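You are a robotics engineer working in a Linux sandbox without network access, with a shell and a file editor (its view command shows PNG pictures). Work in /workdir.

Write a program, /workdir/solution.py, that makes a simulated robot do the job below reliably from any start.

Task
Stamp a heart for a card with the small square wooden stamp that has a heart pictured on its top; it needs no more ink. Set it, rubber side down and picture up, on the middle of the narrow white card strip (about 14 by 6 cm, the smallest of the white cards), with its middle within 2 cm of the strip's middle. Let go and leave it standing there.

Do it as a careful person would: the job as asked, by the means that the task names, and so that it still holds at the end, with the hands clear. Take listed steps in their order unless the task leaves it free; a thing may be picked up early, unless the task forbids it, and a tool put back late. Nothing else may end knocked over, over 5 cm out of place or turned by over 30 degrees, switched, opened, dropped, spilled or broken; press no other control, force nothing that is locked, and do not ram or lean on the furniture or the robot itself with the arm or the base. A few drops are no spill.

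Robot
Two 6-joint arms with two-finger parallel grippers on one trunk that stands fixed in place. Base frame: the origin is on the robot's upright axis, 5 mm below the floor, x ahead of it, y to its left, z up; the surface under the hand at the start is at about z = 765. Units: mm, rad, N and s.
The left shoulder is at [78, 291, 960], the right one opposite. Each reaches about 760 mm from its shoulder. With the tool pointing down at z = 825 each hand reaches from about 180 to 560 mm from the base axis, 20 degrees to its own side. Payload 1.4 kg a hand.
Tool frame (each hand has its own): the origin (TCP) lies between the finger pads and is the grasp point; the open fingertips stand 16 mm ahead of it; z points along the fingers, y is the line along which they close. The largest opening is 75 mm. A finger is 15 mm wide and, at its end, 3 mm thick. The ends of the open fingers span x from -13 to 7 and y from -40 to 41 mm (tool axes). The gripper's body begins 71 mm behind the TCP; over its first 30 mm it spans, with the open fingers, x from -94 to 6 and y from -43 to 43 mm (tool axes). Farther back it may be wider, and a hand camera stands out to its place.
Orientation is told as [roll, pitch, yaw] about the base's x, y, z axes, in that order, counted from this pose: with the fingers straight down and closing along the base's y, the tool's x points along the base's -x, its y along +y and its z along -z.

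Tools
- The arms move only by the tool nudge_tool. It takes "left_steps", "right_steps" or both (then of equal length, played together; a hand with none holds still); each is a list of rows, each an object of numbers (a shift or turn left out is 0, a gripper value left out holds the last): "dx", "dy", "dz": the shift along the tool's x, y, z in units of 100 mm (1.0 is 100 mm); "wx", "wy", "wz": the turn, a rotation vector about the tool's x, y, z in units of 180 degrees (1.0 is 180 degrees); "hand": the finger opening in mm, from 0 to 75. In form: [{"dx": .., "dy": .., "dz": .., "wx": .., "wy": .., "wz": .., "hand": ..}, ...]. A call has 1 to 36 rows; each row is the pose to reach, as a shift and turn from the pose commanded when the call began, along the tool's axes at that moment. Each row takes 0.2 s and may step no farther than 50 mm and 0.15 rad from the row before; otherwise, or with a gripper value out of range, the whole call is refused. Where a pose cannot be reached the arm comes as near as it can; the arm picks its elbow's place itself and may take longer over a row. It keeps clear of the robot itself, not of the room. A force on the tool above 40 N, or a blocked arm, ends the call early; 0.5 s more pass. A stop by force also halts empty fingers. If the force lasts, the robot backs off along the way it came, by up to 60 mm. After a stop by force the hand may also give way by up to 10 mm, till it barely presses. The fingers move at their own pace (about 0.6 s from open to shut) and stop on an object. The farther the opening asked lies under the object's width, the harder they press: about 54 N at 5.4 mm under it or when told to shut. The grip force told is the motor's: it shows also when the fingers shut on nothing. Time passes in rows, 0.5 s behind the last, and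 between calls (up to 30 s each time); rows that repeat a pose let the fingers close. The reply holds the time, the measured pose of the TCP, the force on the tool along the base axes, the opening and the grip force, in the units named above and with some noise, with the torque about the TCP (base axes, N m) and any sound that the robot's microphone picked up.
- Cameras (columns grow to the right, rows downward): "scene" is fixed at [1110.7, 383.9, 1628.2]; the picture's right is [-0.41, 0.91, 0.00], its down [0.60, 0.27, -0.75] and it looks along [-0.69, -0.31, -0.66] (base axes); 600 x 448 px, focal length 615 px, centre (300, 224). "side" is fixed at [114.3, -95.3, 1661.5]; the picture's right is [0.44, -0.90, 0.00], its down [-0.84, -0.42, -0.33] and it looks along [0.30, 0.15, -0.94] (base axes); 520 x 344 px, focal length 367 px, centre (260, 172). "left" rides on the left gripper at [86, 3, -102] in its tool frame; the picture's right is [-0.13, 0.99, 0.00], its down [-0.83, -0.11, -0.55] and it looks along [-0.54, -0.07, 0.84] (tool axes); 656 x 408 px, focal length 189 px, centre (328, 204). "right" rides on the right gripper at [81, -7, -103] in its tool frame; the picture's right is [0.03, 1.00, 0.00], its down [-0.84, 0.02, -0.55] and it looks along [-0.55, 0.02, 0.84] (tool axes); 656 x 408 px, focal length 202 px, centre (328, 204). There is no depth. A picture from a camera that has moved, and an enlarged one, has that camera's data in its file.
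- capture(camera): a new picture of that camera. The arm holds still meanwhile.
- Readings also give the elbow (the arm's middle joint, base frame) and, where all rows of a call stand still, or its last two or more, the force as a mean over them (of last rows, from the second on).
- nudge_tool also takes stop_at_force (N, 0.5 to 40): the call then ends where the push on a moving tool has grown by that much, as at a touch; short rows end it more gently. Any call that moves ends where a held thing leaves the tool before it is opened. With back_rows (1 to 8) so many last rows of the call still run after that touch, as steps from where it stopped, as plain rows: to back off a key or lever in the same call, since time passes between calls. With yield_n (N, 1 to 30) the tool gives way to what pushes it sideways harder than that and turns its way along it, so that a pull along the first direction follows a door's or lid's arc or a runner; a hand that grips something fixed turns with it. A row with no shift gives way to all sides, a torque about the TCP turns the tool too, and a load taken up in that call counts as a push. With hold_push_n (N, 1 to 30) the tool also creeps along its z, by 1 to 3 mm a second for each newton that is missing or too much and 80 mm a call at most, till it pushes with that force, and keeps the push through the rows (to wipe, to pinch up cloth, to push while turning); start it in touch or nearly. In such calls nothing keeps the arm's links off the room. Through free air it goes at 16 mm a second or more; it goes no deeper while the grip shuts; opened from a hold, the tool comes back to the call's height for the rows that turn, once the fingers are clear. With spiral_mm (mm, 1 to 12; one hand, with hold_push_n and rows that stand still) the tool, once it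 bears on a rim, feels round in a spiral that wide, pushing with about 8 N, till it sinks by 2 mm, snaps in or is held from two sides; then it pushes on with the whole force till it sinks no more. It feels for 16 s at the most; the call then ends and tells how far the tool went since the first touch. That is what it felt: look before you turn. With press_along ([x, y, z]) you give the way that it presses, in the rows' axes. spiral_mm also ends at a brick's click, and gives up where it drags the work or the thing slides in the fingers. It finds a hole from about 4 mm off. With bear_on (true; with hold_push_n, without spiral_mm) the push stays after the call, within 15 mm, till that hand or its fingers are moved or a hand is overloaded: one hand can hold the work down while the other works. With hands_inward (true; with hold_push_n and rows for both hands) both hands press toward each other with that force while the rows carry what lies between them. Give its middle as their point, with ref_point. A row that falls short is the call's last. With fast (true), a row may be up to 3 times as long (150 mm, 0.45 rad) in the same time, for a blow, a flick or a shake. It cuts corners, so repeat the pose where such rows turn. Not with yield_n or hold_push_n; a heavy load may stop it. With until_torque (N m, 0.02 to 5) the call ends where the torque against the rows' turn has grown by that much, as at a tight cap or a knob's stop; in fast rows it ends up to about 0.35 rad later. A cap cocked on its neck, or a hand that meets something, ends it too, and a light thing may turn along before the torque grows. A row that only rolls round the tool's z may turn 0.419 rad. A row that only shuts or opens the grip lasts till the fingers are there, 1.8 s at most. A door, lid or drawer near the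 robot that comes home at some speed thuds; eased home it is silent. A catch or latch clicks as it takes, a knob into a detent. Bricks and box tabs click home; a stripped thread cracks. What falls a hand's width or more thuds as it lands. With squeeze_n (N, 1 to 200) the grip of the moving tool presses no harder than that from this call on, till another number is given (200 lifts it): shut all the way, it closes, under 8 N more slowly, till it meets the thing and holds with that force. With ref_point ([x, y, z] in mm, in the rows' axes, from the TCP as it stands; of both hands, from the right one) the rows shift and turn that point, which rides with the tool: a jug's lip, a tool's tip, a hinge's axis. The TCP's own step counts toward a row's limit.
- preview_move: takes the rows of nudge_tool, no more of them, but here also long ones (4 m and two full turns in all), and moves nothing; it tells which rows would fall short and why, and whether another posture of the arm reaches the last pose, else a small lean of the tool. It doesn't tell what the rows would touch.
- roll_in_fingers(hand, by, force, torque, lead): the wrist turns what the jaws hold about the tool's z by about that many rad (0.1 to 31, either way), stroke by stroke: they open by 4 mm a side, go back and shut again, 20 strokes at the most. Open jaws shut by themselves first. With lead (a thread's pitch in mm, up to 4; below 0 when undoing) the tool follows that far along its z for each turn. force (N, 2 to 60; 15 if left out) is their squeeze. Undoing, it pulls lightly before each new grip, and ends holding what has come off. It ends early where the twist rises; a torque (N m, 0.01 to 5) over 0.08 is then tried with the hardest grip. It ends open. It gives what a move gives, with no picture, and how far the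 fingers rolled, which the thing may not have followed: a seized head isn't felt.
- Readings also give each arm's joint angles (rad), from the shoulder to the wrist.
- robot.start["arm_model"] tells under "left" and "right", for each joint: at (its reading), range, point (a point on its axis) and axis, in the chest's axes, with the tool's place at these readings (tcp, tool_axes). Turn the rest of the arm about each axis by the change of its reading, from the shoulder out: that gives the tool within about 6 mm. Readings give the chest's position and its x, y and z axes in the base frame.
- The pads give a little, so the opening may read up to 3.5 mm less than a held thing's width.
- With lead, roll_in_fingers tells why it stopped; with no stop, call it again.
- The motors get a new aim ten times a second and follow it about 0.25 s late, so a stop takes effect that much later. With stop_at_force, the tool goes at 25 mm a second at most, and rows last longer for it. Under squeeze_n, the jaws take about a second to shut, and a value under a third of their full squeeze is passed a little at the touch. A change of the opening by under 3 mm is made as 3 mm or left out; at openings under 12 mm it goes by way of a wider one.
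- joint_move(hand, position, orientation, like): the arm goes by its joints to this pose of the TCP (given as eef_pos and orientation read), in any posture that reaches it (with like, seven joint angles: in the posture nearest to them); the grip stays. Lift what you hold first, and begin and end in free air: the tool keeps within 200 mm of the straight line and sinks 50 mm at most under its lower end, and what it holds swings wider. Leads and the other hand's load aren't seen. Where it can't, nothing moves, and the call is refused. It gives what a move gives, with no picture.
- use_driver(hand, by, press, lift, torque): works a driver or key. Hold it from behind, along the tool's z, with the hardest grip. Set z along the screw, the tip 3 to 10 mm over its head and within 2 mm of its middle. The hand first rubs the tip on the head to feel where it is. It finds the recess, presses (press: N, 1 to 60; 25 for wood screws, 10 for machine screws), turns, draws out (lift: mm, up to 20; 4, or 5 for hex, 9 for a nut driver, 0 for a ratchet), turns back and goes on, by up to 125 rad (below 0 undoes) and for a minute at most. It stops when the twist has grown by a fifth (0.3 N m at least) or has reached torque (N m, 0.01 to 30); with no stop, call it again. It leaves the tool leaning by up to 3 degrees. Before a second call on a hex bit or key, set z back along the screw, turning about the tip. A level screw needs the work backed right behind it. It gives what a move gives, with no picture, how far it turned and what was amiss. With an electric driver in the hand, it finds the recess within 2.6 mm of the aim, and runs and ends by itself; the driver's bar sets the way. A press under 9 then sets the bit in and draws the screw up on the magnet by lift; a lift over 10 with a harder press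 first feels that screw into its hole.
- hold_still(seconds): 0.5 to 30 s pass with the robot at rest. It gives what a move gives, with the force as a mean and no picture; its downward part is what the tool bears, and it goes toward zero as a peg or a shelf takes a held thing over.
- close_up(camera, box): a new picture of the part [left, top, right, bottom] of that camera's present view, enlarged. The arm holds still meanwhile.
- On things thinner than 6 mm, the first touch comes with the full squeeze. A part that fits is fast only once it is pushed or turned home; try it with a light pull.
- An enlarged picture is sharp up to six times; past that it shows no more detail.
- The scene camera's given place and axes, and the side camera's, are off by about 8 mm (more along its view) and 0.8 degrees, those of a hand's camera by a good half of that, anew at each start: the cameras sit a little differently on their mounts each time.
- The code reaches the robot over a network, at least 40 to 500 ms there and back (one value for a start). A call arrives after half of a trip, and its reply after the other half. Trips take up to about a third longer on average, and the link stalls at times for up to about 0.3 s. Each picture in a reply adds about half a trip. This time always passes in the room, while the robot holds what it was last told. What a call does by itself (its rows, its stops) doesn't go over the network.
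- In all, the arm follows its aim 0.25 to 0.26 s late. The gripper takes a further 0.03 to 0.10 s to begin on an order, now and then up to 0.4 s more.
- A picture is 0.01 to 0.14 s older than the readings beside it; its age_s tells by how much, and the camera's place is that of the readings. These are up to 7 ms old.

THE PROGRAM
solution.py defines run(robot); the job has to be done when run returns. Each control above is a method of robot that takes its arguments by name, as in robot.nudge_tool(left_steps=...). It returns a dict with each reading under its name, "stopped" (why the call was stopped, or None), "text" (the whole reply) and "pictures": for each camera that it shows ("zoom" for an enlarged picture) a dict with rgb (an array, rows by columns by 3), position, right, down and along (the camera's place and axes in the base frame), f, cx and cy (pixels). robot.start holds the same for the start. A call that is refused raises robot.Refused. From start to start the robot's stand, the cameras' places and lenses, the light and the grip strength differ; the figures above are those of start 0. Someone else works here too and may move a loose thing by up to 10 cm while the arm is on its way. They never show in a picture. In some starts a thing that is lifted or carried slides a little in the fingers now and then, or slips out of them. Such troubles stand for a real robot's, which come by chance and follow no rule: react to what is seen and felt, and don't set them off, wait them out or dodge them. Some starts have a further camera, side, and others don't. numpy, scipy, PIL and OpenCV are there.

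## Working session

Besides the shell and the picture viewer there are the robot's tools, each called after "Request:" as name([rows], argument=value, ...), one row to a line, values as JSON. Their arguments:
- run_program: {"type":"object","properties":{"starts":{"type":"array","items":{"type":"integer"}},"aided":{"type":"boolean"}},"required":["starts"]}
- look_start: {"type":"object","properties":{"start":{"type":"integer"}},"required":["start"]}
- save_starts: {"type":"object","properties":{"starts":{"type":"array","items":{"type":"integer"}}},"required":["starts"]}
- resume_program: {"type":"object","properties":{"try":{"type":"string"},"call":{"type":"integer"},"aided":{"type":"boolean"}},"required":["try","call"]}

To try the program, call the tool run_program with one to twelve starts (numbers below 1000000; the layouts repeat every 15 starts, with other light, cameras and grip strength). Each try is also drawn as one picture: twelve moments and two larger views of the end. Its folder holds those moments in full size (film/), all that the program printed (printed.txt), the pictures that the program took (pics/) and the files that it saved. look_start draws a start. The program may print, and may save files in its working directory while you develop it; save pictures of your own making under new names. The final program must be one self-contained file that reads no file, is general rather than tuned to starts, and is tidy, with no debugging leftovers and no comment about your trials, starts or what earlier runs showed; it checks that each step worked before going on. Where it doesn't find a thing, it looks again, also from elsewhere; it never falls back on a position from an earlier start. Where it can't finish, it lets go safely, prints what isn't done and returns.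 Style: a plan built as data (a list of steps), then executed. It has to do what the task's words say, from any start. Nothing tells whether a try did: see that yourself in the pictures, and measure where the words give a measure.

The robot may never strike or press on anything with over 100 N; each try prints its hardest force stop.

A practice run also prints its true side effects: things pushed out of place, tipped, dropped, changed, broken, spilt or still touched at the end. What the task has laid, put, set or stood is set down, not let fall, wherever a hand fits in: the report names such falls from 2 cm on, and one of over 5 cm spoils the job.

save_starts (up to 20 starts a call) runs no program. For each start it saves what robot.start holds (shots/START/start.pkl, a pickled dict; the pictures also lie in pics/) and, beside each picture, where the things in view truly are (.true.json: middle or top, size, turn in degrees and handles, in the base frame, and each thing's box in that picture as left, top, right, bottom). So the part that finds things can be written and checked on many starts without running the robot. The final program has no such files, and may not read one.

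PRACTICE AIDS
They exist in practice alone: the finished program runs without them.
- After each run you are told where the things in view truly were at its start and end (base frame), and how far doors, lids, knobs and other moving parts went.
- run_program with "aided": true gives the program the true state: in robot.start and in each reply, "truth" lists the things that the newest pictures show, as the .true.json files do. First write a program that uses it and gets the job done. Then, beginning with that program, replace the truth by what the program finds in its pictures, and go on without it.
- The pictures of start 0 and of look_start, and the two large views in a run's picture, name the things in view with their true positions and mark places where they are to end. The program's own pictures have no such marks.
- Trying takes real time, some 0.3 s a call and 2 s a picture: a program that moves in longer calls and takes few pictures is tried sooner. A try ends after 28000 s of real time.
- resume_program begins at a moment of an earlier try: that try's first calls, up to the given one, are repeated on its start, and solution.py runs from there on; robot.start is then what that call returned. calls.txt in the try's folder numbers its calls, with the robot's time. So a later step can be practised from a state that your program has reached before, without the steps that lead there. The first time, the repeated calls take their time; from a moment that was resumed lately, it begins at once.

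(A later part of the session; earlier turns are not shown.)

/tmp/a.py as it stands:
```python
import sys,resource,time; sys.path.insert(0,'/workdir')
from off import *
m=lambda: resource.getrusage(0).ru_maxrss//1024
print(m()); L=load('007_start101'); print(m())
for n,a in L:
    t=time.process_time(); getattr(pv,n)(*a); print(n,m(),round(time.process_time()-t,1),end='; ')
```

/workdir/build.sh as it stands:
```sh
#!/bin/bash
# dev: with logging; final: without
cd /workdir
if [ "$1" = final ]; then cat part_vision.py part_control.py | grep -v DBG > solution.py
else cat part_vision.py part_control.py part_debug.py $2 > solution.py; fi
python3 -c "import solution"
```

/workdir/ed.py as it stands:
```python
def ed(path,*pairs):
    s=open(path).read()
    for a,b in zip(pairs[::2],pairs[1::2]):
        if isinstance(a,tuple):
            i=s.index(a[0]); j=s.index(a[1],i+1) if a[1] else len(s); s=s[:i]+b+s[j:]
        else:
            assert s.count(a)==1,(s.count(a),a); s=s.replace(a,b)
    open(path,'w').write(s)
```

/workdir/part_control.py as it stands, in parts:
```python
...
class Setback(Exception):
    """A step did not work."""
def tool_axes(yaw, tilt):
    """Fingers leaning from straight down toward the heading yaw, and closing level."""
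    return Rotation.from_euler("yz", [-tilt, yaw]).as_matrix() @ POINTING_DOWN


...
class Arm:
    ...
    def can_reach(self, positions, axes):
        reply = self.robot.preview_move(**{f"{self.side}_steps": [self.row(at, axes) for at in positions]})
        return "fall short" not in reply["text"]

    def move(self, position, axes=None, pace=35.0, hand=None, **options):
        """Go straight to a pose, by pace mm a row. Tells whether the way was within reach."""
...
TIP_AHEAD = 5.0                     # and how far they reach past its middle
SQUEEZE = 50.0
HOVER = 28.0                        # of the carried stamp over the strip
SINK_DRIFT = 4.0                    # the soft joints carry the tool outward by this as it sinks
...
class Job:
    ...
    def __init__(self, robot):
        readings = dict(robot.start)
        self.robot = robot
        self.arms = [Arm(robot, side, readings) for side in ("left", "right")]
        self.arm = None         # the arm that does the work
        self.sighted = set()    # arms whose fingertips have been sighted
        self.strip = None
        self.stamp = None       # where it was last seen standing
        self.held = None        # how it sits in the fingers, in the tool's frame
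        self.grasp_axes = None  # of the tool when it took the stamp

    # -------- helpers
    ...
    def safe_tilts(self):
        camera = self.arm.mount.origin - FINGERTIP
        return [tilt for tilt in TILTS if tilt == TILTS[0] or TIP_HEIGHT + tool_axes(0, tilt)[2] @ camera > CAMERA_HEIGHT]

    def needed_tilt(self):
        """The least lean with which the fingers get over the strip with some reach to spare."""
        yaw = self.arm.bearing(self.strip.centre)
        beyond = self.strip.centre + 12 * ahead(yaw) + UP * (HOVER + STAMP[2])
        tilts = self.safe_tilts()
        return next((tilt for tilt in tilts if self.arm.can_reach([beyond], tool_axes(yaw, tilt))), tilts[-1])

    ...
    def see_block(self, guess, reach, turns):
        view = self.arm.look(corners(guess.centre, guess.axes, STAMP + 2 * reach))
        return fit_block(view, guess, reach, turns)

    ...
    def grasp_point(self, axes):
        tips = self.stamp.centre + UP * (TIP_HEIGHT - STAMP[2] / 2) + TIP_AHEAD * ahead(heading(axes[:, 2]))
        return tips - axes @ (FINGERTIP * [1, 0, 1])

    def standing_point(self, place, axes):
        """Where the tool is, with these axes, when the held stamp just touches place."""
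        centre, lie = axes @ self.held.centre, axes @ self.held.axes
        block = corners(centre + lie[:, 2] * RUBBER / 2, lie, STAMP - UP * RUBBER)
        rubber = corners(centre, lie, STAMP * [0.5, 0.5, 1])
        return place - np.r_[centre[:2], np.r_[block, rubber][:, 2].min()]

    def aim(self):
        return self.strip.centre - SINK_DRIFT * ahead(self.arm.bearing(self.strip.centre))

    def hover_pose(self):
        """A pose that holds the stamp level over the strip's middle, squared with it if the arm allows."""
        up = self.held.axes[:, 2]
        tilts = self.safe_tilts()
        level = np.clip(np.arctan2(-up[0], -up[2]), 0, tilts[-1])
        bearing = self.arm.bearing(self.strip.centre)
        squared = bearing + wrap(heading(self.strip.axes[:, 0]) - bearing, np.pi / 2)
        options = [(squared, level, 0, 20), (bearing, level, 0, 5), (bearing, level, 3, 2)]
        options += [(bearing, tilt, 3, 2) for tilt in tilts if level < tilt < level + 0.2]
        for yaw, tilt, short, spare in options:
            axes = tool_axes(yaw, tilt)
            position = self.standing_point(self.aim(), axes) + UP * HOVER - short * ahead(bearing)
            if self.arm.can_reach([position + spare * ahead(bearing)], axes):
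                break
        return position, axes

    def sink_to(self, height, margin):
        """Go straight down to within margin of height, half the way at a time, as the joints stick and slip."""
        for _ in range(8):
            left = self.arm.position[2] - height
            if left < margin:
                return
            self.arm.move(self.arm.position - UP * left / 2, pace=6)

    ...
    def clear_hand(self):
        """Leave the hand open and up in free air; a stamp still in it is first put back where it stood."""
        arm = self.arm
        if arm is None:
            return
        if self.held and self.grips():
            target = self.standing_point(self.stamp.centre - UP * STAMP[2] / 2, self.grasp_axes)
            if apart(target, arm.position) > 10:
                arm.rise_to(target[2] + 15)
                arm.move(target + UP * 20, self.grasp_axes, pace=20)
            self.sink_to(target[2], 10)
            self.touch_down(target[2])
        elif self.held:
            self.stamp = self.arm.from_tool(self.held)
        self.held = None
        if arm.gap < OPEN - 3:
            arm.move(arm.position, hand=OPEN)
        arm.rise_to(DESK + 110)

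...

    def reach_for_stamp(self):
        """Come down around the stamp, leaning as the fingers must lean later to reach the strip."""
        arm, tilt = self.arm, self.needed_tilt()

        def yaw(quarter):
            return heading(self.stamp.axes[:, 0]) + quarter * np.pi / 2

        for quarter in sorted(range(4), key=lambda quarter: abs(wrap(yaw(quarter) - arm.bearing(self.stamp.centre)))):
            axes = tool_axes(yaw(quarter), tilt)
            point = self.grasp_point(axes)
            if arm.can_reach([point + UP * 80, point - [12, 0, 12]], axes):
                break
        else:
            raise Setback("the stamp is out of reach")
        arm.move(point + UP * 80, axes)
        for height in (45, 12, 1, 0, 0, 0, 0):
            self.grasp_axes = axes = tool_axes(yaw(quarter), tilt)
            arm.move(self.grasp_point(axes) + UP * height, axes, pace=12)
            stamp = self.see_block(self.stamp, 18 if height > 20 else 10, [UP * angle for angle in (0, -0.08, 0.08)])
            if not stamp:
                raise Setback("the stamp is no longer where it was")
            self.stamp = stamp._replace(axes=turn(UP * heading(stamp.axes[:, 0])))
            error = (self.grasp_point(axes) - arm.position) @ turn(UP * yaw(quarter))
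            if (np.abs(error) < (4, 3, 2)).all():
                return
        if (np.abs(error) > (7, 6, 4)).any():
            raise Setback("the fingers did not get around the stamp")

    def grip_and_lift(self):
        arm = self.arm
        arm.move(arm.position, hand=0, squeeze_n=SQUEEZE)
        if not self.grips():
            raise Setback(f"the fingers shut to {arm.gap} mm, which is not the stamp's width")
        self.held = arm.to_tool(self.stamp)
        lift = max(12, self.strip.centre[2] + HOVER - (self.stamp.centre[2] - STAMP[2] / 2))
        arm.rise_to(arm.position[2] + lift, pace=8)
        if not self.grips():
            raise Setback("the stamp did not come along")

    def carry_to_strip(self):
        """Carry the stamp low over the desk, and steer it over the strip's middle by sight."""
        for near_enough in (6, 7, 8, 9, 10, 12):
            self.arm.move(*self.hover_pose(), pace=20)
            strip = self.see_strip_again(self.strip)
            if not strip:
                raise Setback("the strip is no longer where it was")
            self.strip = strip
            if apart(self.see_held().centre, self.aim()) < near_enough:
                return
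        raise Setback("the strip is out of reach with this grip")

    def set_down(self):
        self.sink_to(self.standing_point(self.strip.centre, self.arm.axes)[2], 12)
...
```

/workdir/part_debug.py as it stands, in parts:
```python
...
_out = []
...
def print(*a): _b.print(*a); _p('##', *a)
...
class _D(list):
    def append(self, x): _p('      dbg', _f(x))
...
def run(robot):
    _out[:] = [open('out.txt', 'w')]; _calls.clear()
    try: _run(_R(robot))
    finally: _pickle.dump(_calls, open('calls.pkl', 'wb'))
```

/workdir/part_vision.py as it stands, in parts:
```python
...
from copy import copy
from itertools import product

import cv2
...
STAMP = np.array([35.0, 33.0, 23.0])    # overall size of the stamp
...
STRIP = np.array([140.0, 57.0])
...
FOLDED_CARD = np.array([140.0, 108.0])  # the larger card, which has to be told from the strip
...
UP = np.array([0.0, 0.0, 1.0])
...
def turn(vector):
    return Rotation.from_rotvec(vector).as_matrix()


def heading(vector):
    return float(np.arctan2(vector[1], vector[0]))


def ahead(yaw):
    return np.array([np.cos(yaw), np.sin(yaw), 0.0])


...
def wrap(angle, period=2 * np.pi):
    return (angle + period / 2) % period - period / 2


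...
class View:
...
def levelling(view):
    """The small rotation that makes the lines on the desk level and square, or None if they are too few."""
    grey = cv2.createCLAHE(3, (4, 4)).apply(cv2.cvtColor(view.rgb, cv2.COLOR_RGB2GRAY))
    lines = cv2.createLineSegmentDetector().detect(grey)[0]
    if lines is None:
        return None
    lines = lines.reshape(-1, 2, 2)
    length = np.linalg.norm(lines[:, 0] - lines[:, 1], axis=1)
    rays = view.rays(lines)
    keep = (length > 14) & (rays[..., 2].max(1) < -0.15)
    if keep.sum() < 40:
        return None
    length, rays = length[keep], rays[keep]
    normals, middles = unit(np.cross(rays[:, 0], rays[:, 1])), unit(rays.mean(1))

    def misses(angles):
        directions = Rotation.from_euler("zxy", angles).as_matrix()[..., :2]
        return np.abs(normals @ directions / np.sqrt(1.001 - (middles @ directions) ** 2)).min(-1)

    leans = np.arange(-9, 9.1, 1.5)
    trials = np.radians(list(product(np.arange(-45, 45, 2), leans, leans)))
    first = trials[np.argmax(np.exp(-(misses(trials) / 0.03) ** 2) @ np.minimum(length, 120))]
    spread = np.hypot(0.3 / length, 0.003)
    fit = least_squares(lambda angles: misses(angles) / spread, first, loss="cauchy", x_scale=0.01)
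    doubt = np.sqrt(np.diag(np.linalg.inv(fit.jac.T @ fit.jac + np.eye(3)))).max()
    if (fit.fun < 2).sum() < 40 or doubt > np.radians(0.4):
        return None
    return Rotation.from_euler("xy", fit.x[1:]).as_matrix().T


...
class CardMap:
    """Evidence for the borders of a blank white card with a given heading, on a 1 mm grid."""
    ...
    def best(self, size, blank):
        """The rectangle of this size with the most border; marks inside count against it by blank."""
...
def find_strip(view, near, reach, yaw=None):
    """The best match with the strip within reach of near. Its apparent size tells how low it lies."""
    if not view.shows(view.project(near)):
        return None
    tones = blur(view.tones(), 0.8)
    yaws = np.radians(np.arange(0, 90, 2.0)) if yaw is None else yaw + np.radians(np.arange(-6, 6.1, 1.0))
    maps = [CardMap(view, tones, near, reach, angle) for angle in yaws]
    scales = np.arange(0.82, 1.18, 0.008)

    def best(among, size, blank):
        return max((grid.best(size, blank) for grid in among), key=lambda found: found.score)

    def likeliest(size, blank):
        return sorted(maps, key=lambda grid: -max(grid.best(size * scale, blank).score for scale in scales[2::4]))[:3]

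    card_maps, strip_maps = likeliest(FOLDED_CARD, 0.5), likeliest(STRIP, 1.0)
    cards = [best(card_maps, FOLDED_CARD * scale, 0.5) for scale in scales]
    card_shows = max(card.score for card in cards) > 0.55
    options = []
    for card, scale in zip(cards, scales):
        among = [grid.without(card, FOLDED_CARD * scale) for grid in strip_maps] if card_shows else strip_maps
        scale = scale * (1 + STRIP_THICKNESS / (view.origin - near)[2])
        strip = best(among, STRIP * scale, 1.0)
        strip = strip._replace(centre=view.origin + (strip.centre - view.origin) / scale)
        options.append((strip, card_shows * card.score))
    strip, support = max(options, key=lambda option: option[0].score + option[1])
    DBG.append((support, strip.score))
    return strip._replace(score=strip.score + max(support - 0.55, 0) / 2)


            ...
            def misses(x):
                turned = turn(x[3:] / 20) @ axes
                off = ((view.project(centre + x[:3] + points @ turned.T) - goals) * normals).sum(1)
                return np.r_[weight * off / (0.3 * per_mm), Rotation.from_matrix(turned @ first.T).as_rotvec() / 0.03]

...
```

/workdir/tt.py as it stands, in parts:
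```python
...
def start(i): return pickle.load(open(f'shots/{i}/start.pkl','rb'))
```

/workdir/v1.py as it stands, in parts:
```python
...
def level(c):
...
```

```bash
cd /workdir && cat > /tmp/e.py <<'E'
import sys; sys.path.insert(0,'/workdir')
from ed import ed
ed('part_vision.py',
"    first = trials[np.argmax(np.exp(-(misses(trials) / 0.03) ** 2) @ np.minimum(length, 120))]\n",
"    votes = [np.exp(-(misses(batch) / 0.03) ** 2) @ np.minimum(length, 120) for batch in np.array_split(trials, 45)]\n    first = trials[np.concatenate(votes).argmax()]\n",
"    maps = [CardMap(view, tones, near, reach, angle) for angle in yaws]\n","    map_at = partial(CardMap, view, tones, near, reach)\n",
"from itertools import product\n","from functools import partial\nfrom itertools import product\n",
("    def likeliest(size, blank):","    cards = [best"),
'''    promise = [np.max([(grid.best(FOLDED_CARD * scale, 0.5).score, grid.best(STRIP * scale, 1.0).score)
                       for scale in scales[2::4]], axis=0) for grid in map(map_at, yaws)]
    card_maps, strip_maps = ([map_at(angle) for angle in yaws[order[-3:]]] for order in np.argsort(promise, axis=0).T)
''')
ed('part_control.py',
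("    def hover_pose(self):","    def sink_to"),
'''    def level_tilt(self):
        """The lean of the fingers that holds the stamp level."""
        up = self.held.axes[:, 2]
        return np.arctan2(-up[0], -up[2])

    def hover_pose(self):
        """A pose that holds the stamp over the strip's middle, as level and as square with it as the arm allows."""
        most = self.safe_tilts()[-1]
        least = np.clip(self.level_tilt(), 0.3, most)
        bearing = self.arm.bearing(self.strip.centre)
        squared = bearing + wrap(heading(self.strip.axes[:, 0]) - bearing, np.pi / 2)
        options = [(squared, least, 0, 25)] + [(bearing, tilt, 0, 12) for tilt in np.arange(least, most, 0.035)]
        for yaw, tilt, short, spare in options + [(bearing, most, 0, 4), (bearing, most, 5, 2)]:
            axes = tool_axes(yaw, tilt)
            position = self.standing_point(self.aim(), axes) + UP * HOVER - short * ahead(bearing)
            if abs(tilt - self.level_tilt()) < MOST_SLANT and self.arm.can_reach([position + spare * ahead(bearing)], axes):
                return position, axes
        raise Setback("the strip is out of reach with this grip")

''',
'''                return
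        raise Setback("the strip is out of reach with this grip")
''','''                return
        raise Setback("the stamp did not come to rest over the strip's middle")
''',
"SQUEEZE = 50.0\n","APPROACH_GAP = 60.0                 # between the fingers as they come down\nSQUEEZE = 50.0\nMOST_SLANT = 0.4                    # a stamp set down at up to this slant settles on its rubber\n",
"self.grasp_axes = None  # of the tool when it took the stamp\n","self.grasp_yaw = None   # heading of the fingers when they took it\n        self.misses = 0         # approaches since the last one that got around the stamp\n",
'''            target = self.standing_point(self.stamp.centre - UP * STAMP[2] / 2, self.grasp_axes)
''','''            axes = tool_axes(self.grasp_yaw, np.clip(self.level_tilt(), 0, self.safe_tilts()[-1]))
            target = self.standing_point(self.stamp.centre - UP * STAMP[2] / 2, axes)
''',
"arm.move(target + UP * 20, self.grasp_axes, pace=20)","arm.move(target + UP * 20, axes, pace=20)",
("    def reach_for_stamp(self):","    def grip_and_lift"),
'''    def reach_for_stamp(self):
        """Come down around the stamp, leaning as the fingers must lean later to reach the strip."""
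        arm, tilt = self.arm, self.needed_tilt()
        yaws = self.grasp_yaws(tilt)[:2]
        if not yaws:
            raise Setback("the stamp is out of reach")
        yaw = yaws[self.misses % len(yaws)]
        self.misses += 1
        arm.move(self.grasp_point(tool_axes(yaw, tilt)) + UP * 80, tool_axes(yaw, tilt), hand=APPROACH_GAP)
        for height in (45, 12, 1, 0, 0, 0, 0):
            yaw += wrap(heading(self.stamp.axes[:, 0]) - yaw, np.pi / 2)
            axes, before = tool_axes(yaw, tilt), arm.position
            goal = self.grasp_point(axes) + UP * height
            arm.move(goal, axes, pace=12)
            if arm.position[2] > goal[2] + 4 and abs(arm.position[2] - before[2]) < 1.2:
                arm.move(2 * arm.position - goal)
                raise Setback("something beside the stamp is in the way")
            stamp = self.see_block(self.stamp, 18 if height > 20 else 10, [UP * angle for angle in (0, -0.08, 0.08)])
            if not stamp:
                raise Setback("the stamp is no longer where it was")
            self.stamp = stamp._replace(axes=turn(UP * heading(stamp.axes[:, 0])))
            error = np.abs((self.grasp_point(axes) - arm.position) @ turn(UP * yaw))
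            if (error < (4, 3, 2)).all():
                break
        if (error > (7, 6, 4)).any():
            raise Setback("the fingers did not get around the stamp")
        self.grasp_yaw, self.misses = yaw, 0

''',
"    def standing_point(",'''    def grasp_yaws(self, tilt):
        """The headings from which the fingers can take the stamp squarely, the handiest first."""
        def feasible(yaw):
            point = self.grasp_point(tool_axes(yaw, tilt))
            return self.arm.can_reach([point + UP * 80, point - [12, 0, 12]], tool_axes(yaw, tilt))

        yaws = heading(self.stamp.axes[:, 0]) + np.arange(4) * np.pi / 2
        awkwardness = np.abs(wrap(yaws - self.arm.bearing(self.stamp.centre)))
        return list(filter(feasible, yaws[np.argsort(awkwardness)[:3]]))

    def standing_point(''',
)
ed('part_debug.py',"_out[:] = [open","cv2.setNumThreads(1); _out[:] = [open")
E
python3 /tmp/e.py; ./build.sh dev; python3 /tmp/a.py | cut -c1-400; python3 -c "
from tt import *
m=start(0)['arm_model']['left']; print(m['range'], m['at'])"
```

```text
94
124
levelling 136 0.3; levelling 139 0.2; white_places 141 0.0; white_places 142 0.0; levelling 142 0.2; white_places 142 0.0; levelling 142 0.2; find_strip 215 4.6; levelling 215 0.2; find_strip 215 0.8; find_fingertips 215 0.0; find_fingertips 215 0.0; levelling 215 0.2; heart_places 215 0.0; find_heart 215 0.2; find_heart 215 0.1; fit_block 220 0.3; fit_block 220 0.4; fit_block 220 0.4; fit_block 2
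[[-2.58309, 3.01942], [-1.53589, 2.05949], [0.0, 0.0], [0.03491, 3.05433], [-1.53589, 1.53589], [0.03491, 3.10669], [-2.05949, 2.05949]] [0.49096, 0.18762, 0.0, 1.68983, 1.2692, 1.57725, 0.48887]
```

Request:
run_program(starts=[102,105,106,108,109,110,111,114], aided=true)

```text
start 102: the program ran to its end; ended at 68 s after 52 calls; force stops 0; side effects: none; picture: runs/008_start102/film.png
truly, at the start (base frame, mm): wooden heart stamp middle [315.0, -68.0, 790.0], turned -93.0 degrees; white card strip middle [593.0, 32.0, 765.0], its own corners [[570.0, 104.0, 766.0], [559.0, -35.0, 765.0], [616.0, -40.0, 766.0], [627.0, 100.0, 766.0]], 100% lying open; black ink pad middle [315.0, -68.0, 769.0], turned -93.0 degrees; grid paper middle [577.0, 35.0, 763.0], its own corners [[449.0, 259.0, 763.0], [425.0, -172.0, 763.0], [704.0, -188.0, 763.0], [728.0, 243.0, 763.0]], 100% lying open; folded white card base middle [597.0, 59.0, 764.0], its own corners [[549.0, 132.0, 765.0], [541.0, -8.0, 765.0], [541.0, -8.0, 764.0], [549.0, 132.0, 764.0]], 52% lying open; long acrylic block middle [458.0, -356.0, 772.0], turned -143.0 degrees; poppy field cling stamp middle [457.0, -356.0, 762.0], turned 37.0 degrees; poppy stamp case lid middle [651.0, 234.0, 777.0], turned to -0.0 degrees (shut 0.0, open 184.0); poppy stamp case middle [650.0, 237.0, 770.0], turned -82.0 degrees; black cutting mat middle [639.0, 28.0, 762.0], turned -93.0 degrees
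truly, at the end (base frame, mm): wooden heart stamp middle [588.0, 36.0, 777.0], turned -4.0 degrees; white card strip middle [593.0, 33.0, 765.0], its own corners [[570.0, 105.0, 766.0], [559.0, -34.0, 765.0], [616.0, -39.0, 766.0], [627.0, 100.0, 766.0]], 100% lying open; grid paper middle [577.0, 36.0, 763.0], its own corners [[449.0, 259.0, 763.0], [426.0, -172.0, 763.0], [705.0, -187.0, 763.0], [728.0, 244.0, 763.0]], 100% lying open; folded white card base middle [597.0, 59.0, 764.0], its own corners [[550.0, 132.0, 765.0], [541.0, -7.0, 765.0], [541.0, -7.0, 764.0], [549.0, 132.0, 764.0]], 52% lying open; black cutting mat middle [639.0, 28.0, 762.0], turned -93.0 degrees; dragonfly cling stamp middle [595.0, 186.0, 767.0], turned -82.0 degrees; poppy stamp case lid middle [651.0, 235.0, 777.0], turned to -0.0 degrees (shut 0.0, open 184.0); poppy stamp case middle [650.0, 238.0, 770.0], turned -82.0 degrees; black ink pad middle [314.0, -68.0, 769.0], turned -93.0 degrees; long acrylic block middle [458.0, -356.0, 772.0], turned -143.0 degrees; poppy field cling stamp middle [457.0, -356.0, 762.0], turned 37.0 degrees; stamp cleaner spray trigger middle [401.0, -674.0, 941.0], turned to -0.0 degrees (shut 0.0, open 20.0); stamp scrub pad middle [465.0, -563.0, 768.0], turned -94.0 degrees; plywood gift tag middle [696.0, 402.0, 762.0], turned 0.0 degrees; stamp cleaner spray middle [427.0, -690.0, 873.0], turned -33.0 degrees; wooden star stamp middle [938.0, 51.0, 772.0], turned -130.0 degrees
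truly, parts that move: poppy stamp case lid turns from 0 (shut) to 184 (open) degrees: -0 at the start, -0 to -0 on the way, -0 at the end; stamp cleaner spray trigger turns from 0 (shut) to 20 (open) degrees: -0 at the start, -0 to -0 on the way, -0 at the end
The stamp stands 2.3 mm from the middle of the strip.

start 105: the program ran to its end; ended at 58 s after 52 calls; force stops 0; side effects: none; picture: runs/008_start105/film.png
truly, at the start (base frame, mm): wooden heart stamp middle [316.0, -21.0, 794.0], turned -96.0 degrees; white card strip middle [599.0, 63.0, 770.0], its own corners [[580.0, 136.0, 770.0], [561.0, -2.0, 770.0], [618.0, -10.0, 770.0], [637.0, 128.0, 771.0]], 100% lying open; black ink pad middle [316.0, -21.0, 774.0], turned -96.0 degrees; long acrylic block middle [441.0, -330.0, 776.0], turned -101.0 degrees; poppy field cling stamp middle [440.0, -330.0, 767.0], turned 79.0 degrees; grid paper middle [583.0, 67.0, 768.0], its own corners [[469.0, 298.0, 768.0], [420.0, -131.0, 768.0], [697.0, -163.0, 768.0], [747.0, 266.0, 768.0]], 100% lying open; folded white card base middle [604.0, 89.0, 769.0], its own corners [[562.0, 165.0, 770.0], [545.0, 26.0, 770.0], [545.0, 26.0, 768.0], [561.0, 165.0, 768.0]], 52% lying open; poppy stamp case lid middle [669.0, 261.0, 782.0], turned to -0.0 degrees (shut 0.0, open 184.0); poppy stamp case middle [668.0, 264.0, 775.0], turned -86.0 degrees; black cutting mat middle [645.0, 56.0, 766.0], turned -97.0 degrees; black ink pad lid middle [635.0, -304.0, 771.0], turned -98.0 degrees
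truly, at the end (base frame, mm): wooden heart stamp middle [595.0, 70.0, 781.0], turned -23.0 degrees; white card strip middle [600.0, 63.0, 770.0], its own corners [[581.0, 136.0, 770.0], [562.0, -3.0, 770.0], [618.0, -10.0, 770.0], [637.0, 128.0, 771.0]], 100% lying open; grid paper middle [584.0, 67.0, 768.0], its own corners [[469.0, 297.0, 768.0], [420.0, -132.0, 768.0], [698.0, -163.0, 768.0], [747.0, 266.0, 768.0]], 100% lying open; folded white card base middle [605.0, 89.0, 769.0], its own corners [[562.0, 164.0, 770.0], [545.0, 26.0, 770.0], [545.0, 26.0, 768.0], [562.0, 164.0, 768.0]], 52% lying open; black cutting mat middle [645.0, 56.0, 766.0], turned -97.0 degrees; dragonfly cling stamp middle [610.0, 215.0, 772.0], turned -86.0 degrees; poppy stamp case lid middle [669.0, 261.0, 782.0], turned to -0.0 degrees (shut 0.0, open 184.0); poppy stamp case middle [668.0, 264.0, 775.0], turned -86.0 degrees; black ink pad middle [315.0, -20.0, 774.0], turned -97.0 degrees; long acrylic block middle [441.0, -330.0, 776.0], turned -101.0 degrees; poppy field cling stamp middle [440.0, -330.0, 767.0], turned 79.0 degrees; stamp cleaner spray trigger middle [366.0, -630.0, 945.0], turned to -0.0 degrees (shut 0.0, open 20.0); stamp scrub pad middle [432.0, -523.0, 772.0], turned -54.0 degrees; stamp cleaner spray middle [390.0, -648.0, 877.0], turned -36.0 degrees; plywood gift tag middle [724.0, 426.0, 767.0], turned -3.0 degrees; sponge middle [624.0, -465.0, 781.0]
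truly, parts that move: poppy stamp case lid turns from 0 (shut) to 184 (open) degrees: -0 at the start, -0 to -0 on the way, -0 at the end; stamp cleaner spray trigger turns from 0 (shut) to 20 (open) degrees: -0 at the start, -0 to -0 on the way, -0 at the end
The stamp stands 7.1 mm from the middle of the strip.

start 106: the program ran to its end; ended at 72 s after 52 calls; force stops 0; side effects: none; picture: runs/008_start106/film.png
truly, at the start (base frame, mm): wooden heart stamp middle [299.0, 50.0, 798.0], turned -84.0 degrees; white card strip middle [558.0, 194.0, 774.0], its own corners [[524.0, 261.0, 774.0], [535.0, 122.0, 774.0], [592.0, 126.0, 774.0], [580.0, 266.0, 775.0]], 100% lying open; black ink pad middle [299.0, 50.0, 778.0], turned -84.0 degrees; long acrylic block middle [503.0, -227.0, 781.0], turned -134.0 degrees; dragonfly cling stamp middle [536.0, 345.0, 776.0], turned -73.0 degrees; poppy field cling stamp middle [502.0, -227.0, 771.0], turned 46.0 degrees; grid paper middle [541.0, 194.0, 772.0], its own corners [[380.0, 394.0, 772.0], [425.0, -35.0, 772.0], [703.0, -6.0, 772.0], [658.0, 423.0, 772.0]], 100% lying open; folded white card base middle [557.0, 220.0, 773.0], its own corners [[499.0, 285.0, 774.0], [513.0, 146.0, 774.0], [513.0, 146.0, 772.0], [499.0, 285.0, 772.0]], 52% lying open; poppy stamp case lid middle [583.0, 402.0, 786.0], turned to -0.0 degrees (shut 0.0, open 184.0); poppy stamp case middle [582.0, 405.0, 779.0], turned -73.0 degrees; black cutting mat middle [604.0, 196.0, 770.0], turned -84.0 degrees
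truly, at the end (base frame, mm): wooden heart stamp middle [559.0, 197.0, 785.0], turned 5.0 degrees; white card strip middle [558.0, 194.0, 774.0], its own corners [[524.0, 261.0, 775.0], [535.0, 122.0, 774.0], [592.0, 126.0, 774.0], [581.0, 266.0, 775.0]], 100% lying open; grid paper middle [541.0, 194.0, 772.0], its own corners [[380.0, 394.0, 772.0], [425.0, -35.0, 772.0], [703.0, -6.0, 772.0], [658.0, 423.0, 772.0]], 100% lying open; folded white card base middle [557.0, 220.0, 773.0], its own corners [[499.0, 285.0, 774.0], [513.0, 146.0, 774.0], [513.0, 146.0, 772.0], [499.0, 285.0, 772.0]], 52% lying open; black cutting mat middle [604.0, 196.0, 770.0], turned -84.0 degrees; dragonfly cling stamp middle [536.0, 345.0, 776.0], turned -73.0 degrees; poppy stamp case lid middle [583.0, 402.0, 786.0], turned to -0.0 degrees (shut 0.0, open 184.0); poppy stamp case middle [582.0, 405.0, 779.0], turned -73.0 degrees; black ink pad middle [299.0, 50.0, 778.0], turned -84.0 degrees; stamp cleaner spray trigger middle [481.0, -534.0, 949.0], turned to -0.0 degrees (shut 0.0, open 20.0); stamp scrub pad middle [524.0, -412.0, 776.0], turned -95.0 degrees; long acrylic block middle [503.0, -227.0, 781.0], turned -134.0 degrees; stamp cleaner spray middle [509.0, -546.0, 881.0], turned -24.0 degrees; poppy field cling stamp middle [502.0, -227.0, 771.0], turned 46.0 degrees; plywood gift tag middle [594.0, 583.0, 771.0], turned 25.0 degrees; wooden fern stamp middle [894.0, 185.0, 780.0], turned -99.0 degrees
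truly, parts that move: poppy stamp case lid turns from 0 (shut) to 184 (open) degrees: -0 at the start, -0 to -0 on the way, -0 at the end; stamp cleaner spray trigger turns from 0 (shut) to 20 (open) degrees: -0 at the start, -0 to -0 on the way, -0 at the end
The stamp stands 6.2 mm from the middle of the strip.

start 108: the program ran to its end; ended at 50 s after 55 calls; force stops 0; side effects: none; picture: runs/008_start108/film.png
truly, at the start (base frame, mm): wooden heart stamp middle [319.0, -10.0, 780.0], turned -94.0 degrees; white card strip middle [599.0, 85.0, 756.0], its own corners [[577.0, 157.0, 756.0], [564.0, 18.0, 756.0], [621.0, 12.0, 756.0], [634.0, 151.0, 757.0]], 100% lying open; black ink pad middle [319.0, -10.0, 760.0], turned -94.0 degrees; grid paper middle [583.0, 88.0, 754.0], its own corners [[460.0, 314.0, 754.0], [427.0, -117.0, 754.0], [706.0, -138.0, 754.0], [739.0, 293.0, 754.0]], 100% lying open; long acrylic block middle [469.0, -316.0, 763.0], turned -30.0 degrees; folded white card base middle [603.0, 111.0, 755.0], its own corners [[557.0, 185.0, 756.0], [546.0, 45.0, 756.0], [546.0, 46.0, 754.0], [557.0, 185.0, 754.0]], 52% lying open; poppy field cling stamp middle [469.0, -316.0, 753.0], turned 150.0 degrees; poppy stamp case lid middle [661.0, 285.0, 768.0], turned to -0.0 degrees (shut 0.0, open 184.0); black cutting mat middle [645.0, 79.0, 752.0], turned -94.0 degrees; poppy stamp case middle [660.0, 288.0, 761.0], turned -83.0 degrees; black ink pad lid middle [650.0, -283.0, 757.0], turned -83.0 degrees
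truly, at the end (base frame, mm): wooden heart stamp middle [603.0, 80.0, 767.0], turned -6.0 degrees; white card strip middle [598.0, 86.0, 756.0], its own corners [[576.0, 158.0, 757.0], [563.0, 19.0, 756.0], [620.0, 14.0, 756.0], [633.0, 153.0, 757.0]], 100% lying open; grid paper middle [583.0, 89.0, 754.0], its own corners [[460.0, 315.0, 754.0], [427.0, -116.0, 754.0], [705.0, -138.0, 754.0], [739.0, 293.0, 754.0]], 100% lying open; folded white card base middle [602.0, 112.0, 755.0], its own corners [[557.0, 186.0, 756.0], [545.0, 46.0, 756.0], [545.0, 46.0, 754.0], [556.0, 186.0, 754.0]], 52% lying open; black cutting mat middle [645.0, 79.0, 752.0], turned -94.0 degrees; dragonfly cling stamp middle [604.0, 238.0, 758.0], turned -83.0 degrees; poppy stamp case lid middle [661.0, 285.0, 768.0], turned to -0.0 degrees (shut 0.0, open 184.0); poppy stamp case middle [660.0, 289.0, 761.0], turned -83.0 degrees; black ink pad middle [319.0, -10.0, 760.0], turned -94.0 degrees; stamp cleaner spray trigger middle [392.0, -617.0, 931.0], turned to -0.0 degrees (shut 0.0, open 20.0); long acrylic block middle [469.0, -316.0, 763.0], turned -30.0 degrees; poppy field cling stamp middle [469.0, -316.0, 753.0], turned 150.0 degrees; stamp scrub pad middle [445.0, -507.0, 758.0], turned -113.0 degrees; stamp cleaner spray middle [418.0, -634.0, 863.0], turned -34.0 degrees; sponge middle [591.0, -399.0, 767.0]; plywood gift tag middle [709.0, 452.0, 753.0], turned -1.0 degrees
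truly, parts that move: poppy stamp case lid turns from 0 (shut) to 184 (open) degrees: -0 at the start, -0 to -0 on the way, -0 at the end; stamp cleaner spray trigger turns from 0 (shut) to 20 (open) degrees: -0 at the start, -0 to -0 on the way, -0 at the end
The stamp stands 10.4 mm from the middle of the strip.

start 109: the program ran to its end; ended at 58 s after 52 calls; force stops 0; side effects: none; picture: runs/008_start109/film.png
truly, at the start (base frame, mm): wooden heart stamp middle [343.0, 0.0, 784.0], turned -86.0 degrees; white card strip middle [608.0, 132.0, 760.0], its own corners [[577.0, 201.0, 760.0], [582.0, 61.0, 760.0], [639.0, 64.0, 760.0], [634.0, 203.0, 760.0]], 100% lying open; black ink pad middle [343.0, 0.0, 764.0], turned -86.0 degrees; long acrylic block middle [529.0, -285.0, 766.0], turned -121.0 degrees; poppy field cling stamp middle [528.0, -285.0, 756.0], turned 59.0 degrees; grid paper middle [591.0, 134.0, 758.0], its own corners [[439.0, 341.0, 758.0], [465.0, -90.0, 758.0], [744.0, -74.0, 758.0], [718.0, 357.0, 758.0]], 100% lying open; folded white card base middle [608.0, 159.0, 759.0], its own corners [[553.0, 226.0, 759.0], [561.0, 86.0, 759.0], [561.0, 86.0, 758.0], [553.0, 226.0, 758.0]], 52% lying open; black cutting mat middle [654.0, 133.0, 756.0], turned -87.0 degrees; poppy stamp case lid middle [642.0, 339.0, 772.0], turned to -0.0 degrees (shut 0.0, open 184.0)
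truly, at the end (base frame, mm): wooden heart stamp middle [609.0, 134.0, 771.0], turned 3.0 degrees; white card strip middle [608.0, 133.0, 760.0], its own corners [[576.0, 201.0, 760.0], [582.0, 61.0, 760.0], [639.0, 64.0, 760.0], [633.0, 204.0, 761.0]], 100% lying open; grid paper middle [592.0, 134.0, 758.0], its own corners [[439.0, 341.0, 758.0], [465.0, -90.0, 758.0], [744.0, -74.0, 758.0], [718.0, 357.0, 758.0]], 100% lying open; folded white card base middle [608.0, 159.0, 759.0], its own corners [[553.0, 226.0, 759.0], [561.0, 86.0, 759.0], [561.0, 86.0, 758.0], [553.0, 226.0, 758.0]], 52% lying open; black cutting mat middle [654.0, 133.0, 756.0], turned -87.0 degrees; dragonfly cling stamp middle [592.0, 284.0, 761.0], turned -76.0 degrees; poppy stamp case lid middle [642.0, 339.0, 772.0], turned to -0.0 degrees (shut 0.0, open 184.0); poppy stamp case middle [641.0, 342.0, 764.0], turned -76.0 degrees; black ink pad middle [343.0, 1.0, 764.0], turned -86.0 degrees; stamp cleaner spray trigger middle [499.0, -591.0, 935.0], turned to -0.0 degrees (shut 0.0, open 20.0); long acrylic block middle [529.0, -285.0, 766.0], turned -121.0 degrees; poppy field cling stamp middle [528.0, -285.0, 756.0], turned 59.0 degrees; stamp scrub pad middle [537.0, -482.0, 762.0], turned -33.0 degrees; stamp cleaner spray middle [526.0, -605.0, 867.0], turned -26.0 degrees; plywood gift tag middle [667.0, 511.0, 757.0], turned 7.0 degrees; wooden star stamp middle [950.0, 176.0, 766.0], turned -61.0 degrees
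truly, parts that move: poppy stamp case lid turns from 0 (shut) to 184 (open) degrees: -0 at the start, -0 to -0 on the way, -0 at the end; stamp cleaner spray trigger turns from 0 (shut) to 20 (open) degrees: -0 at the start, -0 to -0 on the way, -0 at the end
The stamp stands 5.7 mm from the middle of the strip.

start 110: the program ran to its end; ended at 53 s after 50 calls; force stops 0; side effects: none; picture: runs/008_start110/film.png
truly, at the start (base frame, mm): wooden heart stamp middle [365.0, 20.0, 783.0], turned -91.0 degrees; white card strip middle [640.0, 129.0, 758.0], its own corners [[615.0, 200.0, 759.0], [609.0, 61.0, 758.0], [666.0, 58.0, 759.0], [672.0, 198.0, 759.0]], 100% lying open; black ink pad middle [365.0, 20.0, 762.0], turned -91.0 degrees; long acrylic block middle [530.0, -271.0, 765.0], turned -41.0 degrees; poppy field cling stamp middle [530.0, -272.0, 755.0], turned 139.0 degrees; grid paper middle [624.0, 132.0, 756.0], its own corners [[489.0, 351.0, 756.0], [479.0, -81.0, 756.0], [758.0, -87.0, 756.0], [769.0, 344.0, 756.0]], 100% lying open; folded white card base middle [643.0, 156.0, 757.0], its own corners [[593.0, 227.0, 758.0], [590.0, 87.0, 758.0], [590.0, 87.0, 757.0], [593.0, 227.0, 757.0]], 52% lying open; stamp scrub pad middle [529.0, -458.0, 761.0], turned -106.0 degrees; black ink pad lid middle [712.0, -236.0, 760.0], turned -86.0 degrees
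truly, at the end (base frame, mm): wooden heart stamp middle [644.0, 133.0, 770.0], turned -102.0 degrees; white card strip middle [640.0, 129.0, 758.0], its own corners [[614.0, 200.0, 759.0], [609.0, 60.0, 759.0], [666.0, 58.0, 759.0], [671.0, 198.0, 759.0]], 100% lying open; grid paper middle [624.0, 131.0, 756.0], its own corners [[489.0, 350.0, 756.0], [480.0, -82.0, 756.0], [760.0, -87.0, 756.0], [768.0, 344.0, 756.0]], 100% lying open; folded white card base middle [643.0, 155.0, 757.0], its own corners [[594.0, 227.0, 758.0], [590.0, 87.0, 758.0], [590.0, 87.0, 757.0], [594.0, 227.0, 757.0]], 52% lying open; black cutting mat middle [686.0, 126.0, 755.0], turned -91.0 degrees; poppy stamp case lid middle [691.0, 332.0, 770.0], turned to -0.0 degrees (shut 0.0, open 184.0); poppy stamp case middle [691.0, 335.0, 763.0], turned -80.0 degrees; black ink pad middle [365.0, 20.0, 762.0], turned -91.0 degrees; stamp cleaner spray trigger middle [471.0, -583.0, 934.0], turned to -0.0 degrees (shut 0.0, open 20.0); long acrylic block middle [530.0, -271.0, 765.0], turned -41.0 degrees; poppy field cling stamp middle [530.0, -272.0, 755.0], turned 139.0 degrees; stamp scrub pad middle [529.0, -458.0, 761.0], turned -106.0 degrees; stamp cleaner spray middle [497.0, -598.0, 866.0], turned -31.0 degrees; plywood gift tag middle [713.0, 506.0, 755.0], turned 10.0 degrees; black ink pad lid middle [712.0, -236.0, 760.0], turned -86.0 degrees; wooden fern stamp middle [977.0, 64.0, 765.0], turned -109.0 degrees
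truly, parts that move: stamp cleaner spray trigger turns from 0 (shut) to 20 (open) degrees: -0 at the start, -0 to -0 on the way, -0 at the end; poppy stamp case lid turns from 0 (shut) to 184 (open) degrees: -0 at the start, -0 to -0 on the way, -0 at the end; plate of the stamping platform turns from 0 (shut) to 108 (open) degrees: -0.2 at the start, -0.2 to -0.2 on the way, -0.2 at the end
The stamp stands 6.8 mm from the middle of the strip.

start 111: the program ran to its end; ended at 69 s after 53 calls; force stops 0; side effects: none; picture: runs/008_start111/film.png
truly, at the start (base frame, mm): wooden heart stamp middle [285.0, 14.0, 797.0], turned -86.0 degrees; white card strip middle [550.0, 146.0, 773.0], its own corners [[519.0, 214.0, 773.0], [524.0, 75.0, 773.0], [581.0, 77.0, 773.0], [576.0, 217.0, 774.0]], 100% lying open; black ink pad middle [285.0, 14.0, 777.0], turned -86.0 degrees; grid paper middle [533.0, 147.0, 771.0], its own corners [[381.0, 354.0, 771.0], [407.0, -77.0, 771.0], [686.0, -60.0, 771.0], [660.0, 371.0, 771.0]], 100% lying open; folded white card base middle [550.0, 172.0, 772.0], its own corners [[495.0, 239.0, 773.0], [503.0, 100.0, 773.0], [503.0, 100.0, 771.0], [495.0, 239.0, 771.0]], 52% lying open; black cutting mat middle [596.0, 146.0, 769.0], turned -87.0 degrees; poppy stamp case lid middle [584.0, 353.0, 785.0], turned to -0.0 degrees (shut 0.0, open 184.0); poppy stamp case middle [583.0, 356.0, 778.0], turned -76.0 degrees; long acrylic block middle [481.0, -264.0, 780.0], turned -72.0 degrees; poppy field cling stamp middle [481.0, -265.0, 770.0], turned 108.0 degrees; plywood gift tag middle [578.0, 521.0, 770.0], turned 4.0 degrees
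truly, at the end (base frame, mm): wooden heart stamp middle [550.0, 149.0, 784.0], turned 1.0 degrees; white card strip middle [549.0, 143.0, 773.0], its own corners [[521.0, 213.0, 774.0], [520.0, 74.0, 773.0], [577.0, 73.0, 773.0], [578.0, 213.0, 774.0]], 100% lying open; grid paper middle [533.0, 147.0, 771.0], its own corners [[381.0, 355.0, 771.0], [405.0, -76.0, 771.0], [684.0, -61.0, 771.0], [660.0, 370.0, 771.0]], 100% lying open; folded white card base middle [550.0, 172.0, 772.0], its own corners [[495.0, 240.0, 773.0], [502.0, 100.0, 773.0], [502.0, 100.0, 771.0], [495.0, 240.0, 771.0]], 52% lying open; black cutting mat middle [596.0, 146.0, 769.0], turned -87.0 degrees; dragonfly cling stamp middle [534.0, 298.0, 775.0], turned -76.0 degrees; poppy stamp case lid middle [584.0, 353.0, 785.0], turned to -0.0 degrees (shut 0.0, open 184.0); poppy stamp case middle [583.0, 356.0, 778.0], turned -76.0 degrees; stamp cleaner spray trigger middle [441.0, -578.0, 948.0], turned to -0.0 degrees (shut 0.0, open 20.0); black ink pad middle [285.0, 14.0, 777.0], turned -87.0 degrees; stamp scrub pad middle [472.0, -446.0, 775.0], turned -80.0 degrees; long acrylic block middle [481.0, -264.0, 780.0], turned -72.0 degrees; poppy field cling stamp middle [481.0, -265.0, 770.0], turned 108.0 degrees; stamp cleaner spray middle [468.0, -591.0, 880.0], turned -26.0 degrees; plywood gift tag middle [578.0, 521.0, 770.0], turned 4.0 degrees; wooden star stamp middle [887.0, 199.0, 779.0], turned -165.0 degrees
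truly, parts that move: poppy stamp case lid turns from 0 (shut) to 184 (open) degrees: -0 at the start, -0 to -0 on the way, -0 at the end; stamp cleaner spray trigger turns from 0 (shut) to 20 (open) degrees: -0 at the start, -0 to -0 on the way, -0 at the end
The stamp stands 7.2 mm from the middle of the strip.

start 114: the program ran to its end; ended at 51 s after 58 calls; force stops 0; side effects: none; picture: runs/008_start114/film.png
truly, at the start (base frame, mm): wooden heart stamp middle [334.0, -82.0, 780.0], turned -96.0 degrees; white card strip middle [617.0, 4.0, 755.0], its own corners [[598.0, 77.0, 756.0], [580.0, -62.0, 755.0], [636.0, -69.0, 756.0], [654.0, 70.0, 756.0]], 100% lying open; black ink pad middle [334.0, -82.0, 759.0], turned -96.0 degrees; long acrylic block middle [463.0, -394.0, 762.0], turned -146.0 degrees; poppy field cling stamp middle [463.0, -394.0, 752.0], turned 34.0 degrees; black ink pad lid middle [664.0, -374.0, 757.0], turned -65.0 degrees; grid paper middle [601.0, 8.0, 753.0], its own corners [[485.0, 238.0, 753.0], [439.0, -192.0, 753.0], [717.0, -222.0, 753.0], [763.0, 208.0, 753.0]], 100% lying open; folded white card base middle [622.0, 30.0, 754.0], its own corners [[579.0, 105.0, 755.0], [563.0, -33.0, 755.0], [563.0, -33.0, 754.0], [578.0, 105.0, 754.0]], 52% lying open; stamp scrub pad middle [444.0, -578.0, 758.0], turned -117.0 degrees; black cutting mat middle [663.0, -3.0, 752.0], turned -96.0 degrees; poppy stamp case lid middle [685.0, 202.0, 767.0], turned to -0.0 degrees (shut 0.0, open 184.0); poppy stamp case middle [685.0, 206.0, 760.0], turned -85.0 degrees
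truly, at the end (base frame, mm): wooden heart stamp middle [618.0, 7.0, 767.0], turned -23.0 degrees; white card strip middle [619.0, 3.0, 755.0], its own corners [[594.0, 74.0, 756.0], [586.0, -65.0, 756.0], [643.0, -68.0, 756.0], [651.0, 71.0, 756.0]], 100% lying open; grid paper middle [603.0, 7.0, 753.0], its own corners [[485.0, 236.0, 753.0], [442.0, -194.0, 753.0], [720.0, -222.0, 753.0], [763.0, 208.0, 753.0]], 100% lying open; folded white card base middle [623.0, 30.0, 754.0], its own corners [[579.0, 104.0, 755.0], [565.0, -35.0, 755.0], [565.0, -35.0, 754.0], [579.0, 104.0, 754.0]], 52% lying open; black cutting mat middle [663.0, -3.0, 752.0], turned -96.0 degrees; dragonfly cling stamp middle [627.0, 156.0, 757.0], turned -85.0 degrees; poppy stamp case lid middle [685.0, 202.0, 767.0], turned to -0.0 degrees (shut 0.0, open 184.0); poppy stamp case middle [685.0, 205.0, 760.0], turned -85.0 degrees; black ink pad middle [333.0, -82.0, 759.0], turned -96.0 degrees; long acrylic block middle [463.0, -394.0, 762.0], turned -146.0 degrees; poppy field cling stamp middle [463.0, -394.0, 752.0], turned 34.0 degrees; stamp cleaner spray trigger middle [389.0, -691.0, 931.0], turned to -0.0 degrees (shut 0.0, open 20.0); stamp scrub pad middle [444.0, -578.0, 758.0], turned -117.0 degrees; plywood gift tag middle [739.0, 368.0, 752.0], turned -3.0 degrees; stamp cleaner spray middle [414.0, -709.0, 863.0], turned -36.0 degrees; wooden star stamp middle [958.0, -7.0, 762.0], turned -148.0 degrees
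truly, parts that move: poppy stamp case lid turns from 0 (shut) to 184 (open) degrees: -0 at the start, -0 to -0 on the way, -0 at the end; stamp cleaner spray trigger turns from 0 (shut) to 20 (open) degrees: -0 at the start, -0 to -0 on the way, -0 at the end
The stamp stands 2.3 mm from the middle of the strip.
```

```bash
cd /workdir && cat > st.py <<'E'
import re,sys,numpy as np
num=lambda s:[float(x) for x in re.findall(r'-?\d+\.?\d*',s)]
for d in sys.argv[1:]:
    step='';cl=[];ss=[];fb=[];hs=[];tips=0;floor=None;last=None;reach=0;tilt=None;msg=[];oor=0;lev=[]
    for l in open(d+'/out.txt'):
        if l.startswith('STEP'): step=l[5:10]
        m=re.match(r' c\d+ \S+ (\w) d\S+ (\[.*?\])',l)
        if m:
            oor+='row ' in l and 'short by' in l
            T=num(l.split('|')[1]) if '|' in l else None
            if step=='carry': cl.append(int(T[4]-T[7]) if T and len(T)>7 else '-')
            if step=='reach': reach+=1
            if step=='set i': last=num(m[2]); tilt=T and T[3]; side=m[1]
        if 'find_strip' in l: ss.append(l.split()[-1].replace('0.','.'))
        if 'fit_block' in l: fb.append(0 if 'None' in l else float(l.split()[-1]))
        if 'find_heart' in l: hs.append(l.split()[-1].replace('0.','.'))
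        if 'levelling' in l: lev.append(None if 'None' in l else num(l)[1:3])
        if 'find_fingertips' in l: tips+=1
        if 'floor' in l: floor=num(l)[2]
        if l.startswith('##'): msg.append(l[3:].strip().replace('The stamp stands','').replace('from the middle of the strip.','')[:70])
    print(d[5:],last and side,'clear',cl,'strip',' '.join(ss),'blk',min(fb or [0]),'heart',' '.join(hs),'tips',tips,'reach',reach,'dz',last and floor and round(last[2]-floor,1),'tilt',tilt,'oor',oor,'nolev',lev.count(None),msg)
E
python3 st.py runs/007_start10{1,3,4,7} runs/008*
```

```text
007_start101 l clear [37, 30] strip .88 1.09 .86 .80 .83 blk 0.87 heart .98 .97 tips 2 reach 4 dz -1.1 tilt 0.0 oor 0 nolev 0 [' 4.2 mm ']
007_start103 l clear [40, 7, 32] strip 1.09 1.02 .89 .71 .85 .85 blk 0.85 heart .97 .97 tips 2 reach 4 dz -1.6 tilt 6.0 oor 0 nolev 0 [' 7.8 mm ']
007_start104 l clear [38, 27] strip 1.10 1.04 .97 .80 .93 blk 0.94 heart .98 .98 tips 3 reach 4 dz 0.2 tilt 1.0 oor 0 nolev 0 [' 4.2 mm ']
007_start107 l clear [38, 28] strip 1.10 1.10 .93 .83 .90 blk 0.89 heart .98 .98 tips 2 reach 4 dz -1.3 tilt 0.0 oor 0 nolev 0 [' 6.0 mm ']
008_start102 l clear [36, 21] strip 1.07 1.07 .79 .63 .86 blk 0.92 heart .98 .98 tips 2 reach 4 dz -1.2 tilt 0.0 oor 0 nolev 0 [' 2.3 mm ']
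008_start105 l clear [37, 28] strip 1.08 1.04 .93 .79 .88 blk 0.87 heart .98 .97 tips 2 reach 4 dz -0.8 tilt 1.0 oor 0 nolev 0 [' 7.1 mm ']
008_start106 l clear [33, 29] strip .96 1.04 .89 .92 .89 blk 0.91 heart .98 .98 tips 2 reach 4 dz -1.2 tilt 0.0 oor 0 nolev 0 [' 6.2 mm ']
008_start108 l clear [26] strip 1.08 1.09 .89 .86 blk 0.93 heart .97 .97 tips 2 reach 8 dz 0.2 tilt 9.0 oor 0 nolev 0 [' 10.4 mm ']
008_start109 l clear [41, 27] strip 1.07 1.07 .89 .82 .87 blk 0.89 heart .98 .97 tips 2 reach 4 dz -0.8 tilt 4.0 oor 0 nolev 0 [' 5.7 mm ']
008_start110 l clear [40] strip 1.10 1.09 .93 .96 blk 0.91 heart .98 .98 tips 2 reach 4 dz -0.5 tilt 4.0 oor 0 nolev 0 [' 6.8 mm ']
008_start111 l clear [33, 30] strip 1.06 1.03 .82 .83 .86 blk 0.88 heart .97 .97 tips 2 reach 4 dz -2.1 tilt 1.0 oor 0 nolev 0 [' 7.2 mm ']
008_start114 l clear [41, 21] strip 1.06 1.10 .93 .72 .85 blk 0.86 heart .97 .97 tips 2 reach 4 dz -0.9 tilt 0.0 oor 1 nolev 0 [' 2.3 mm ']
```

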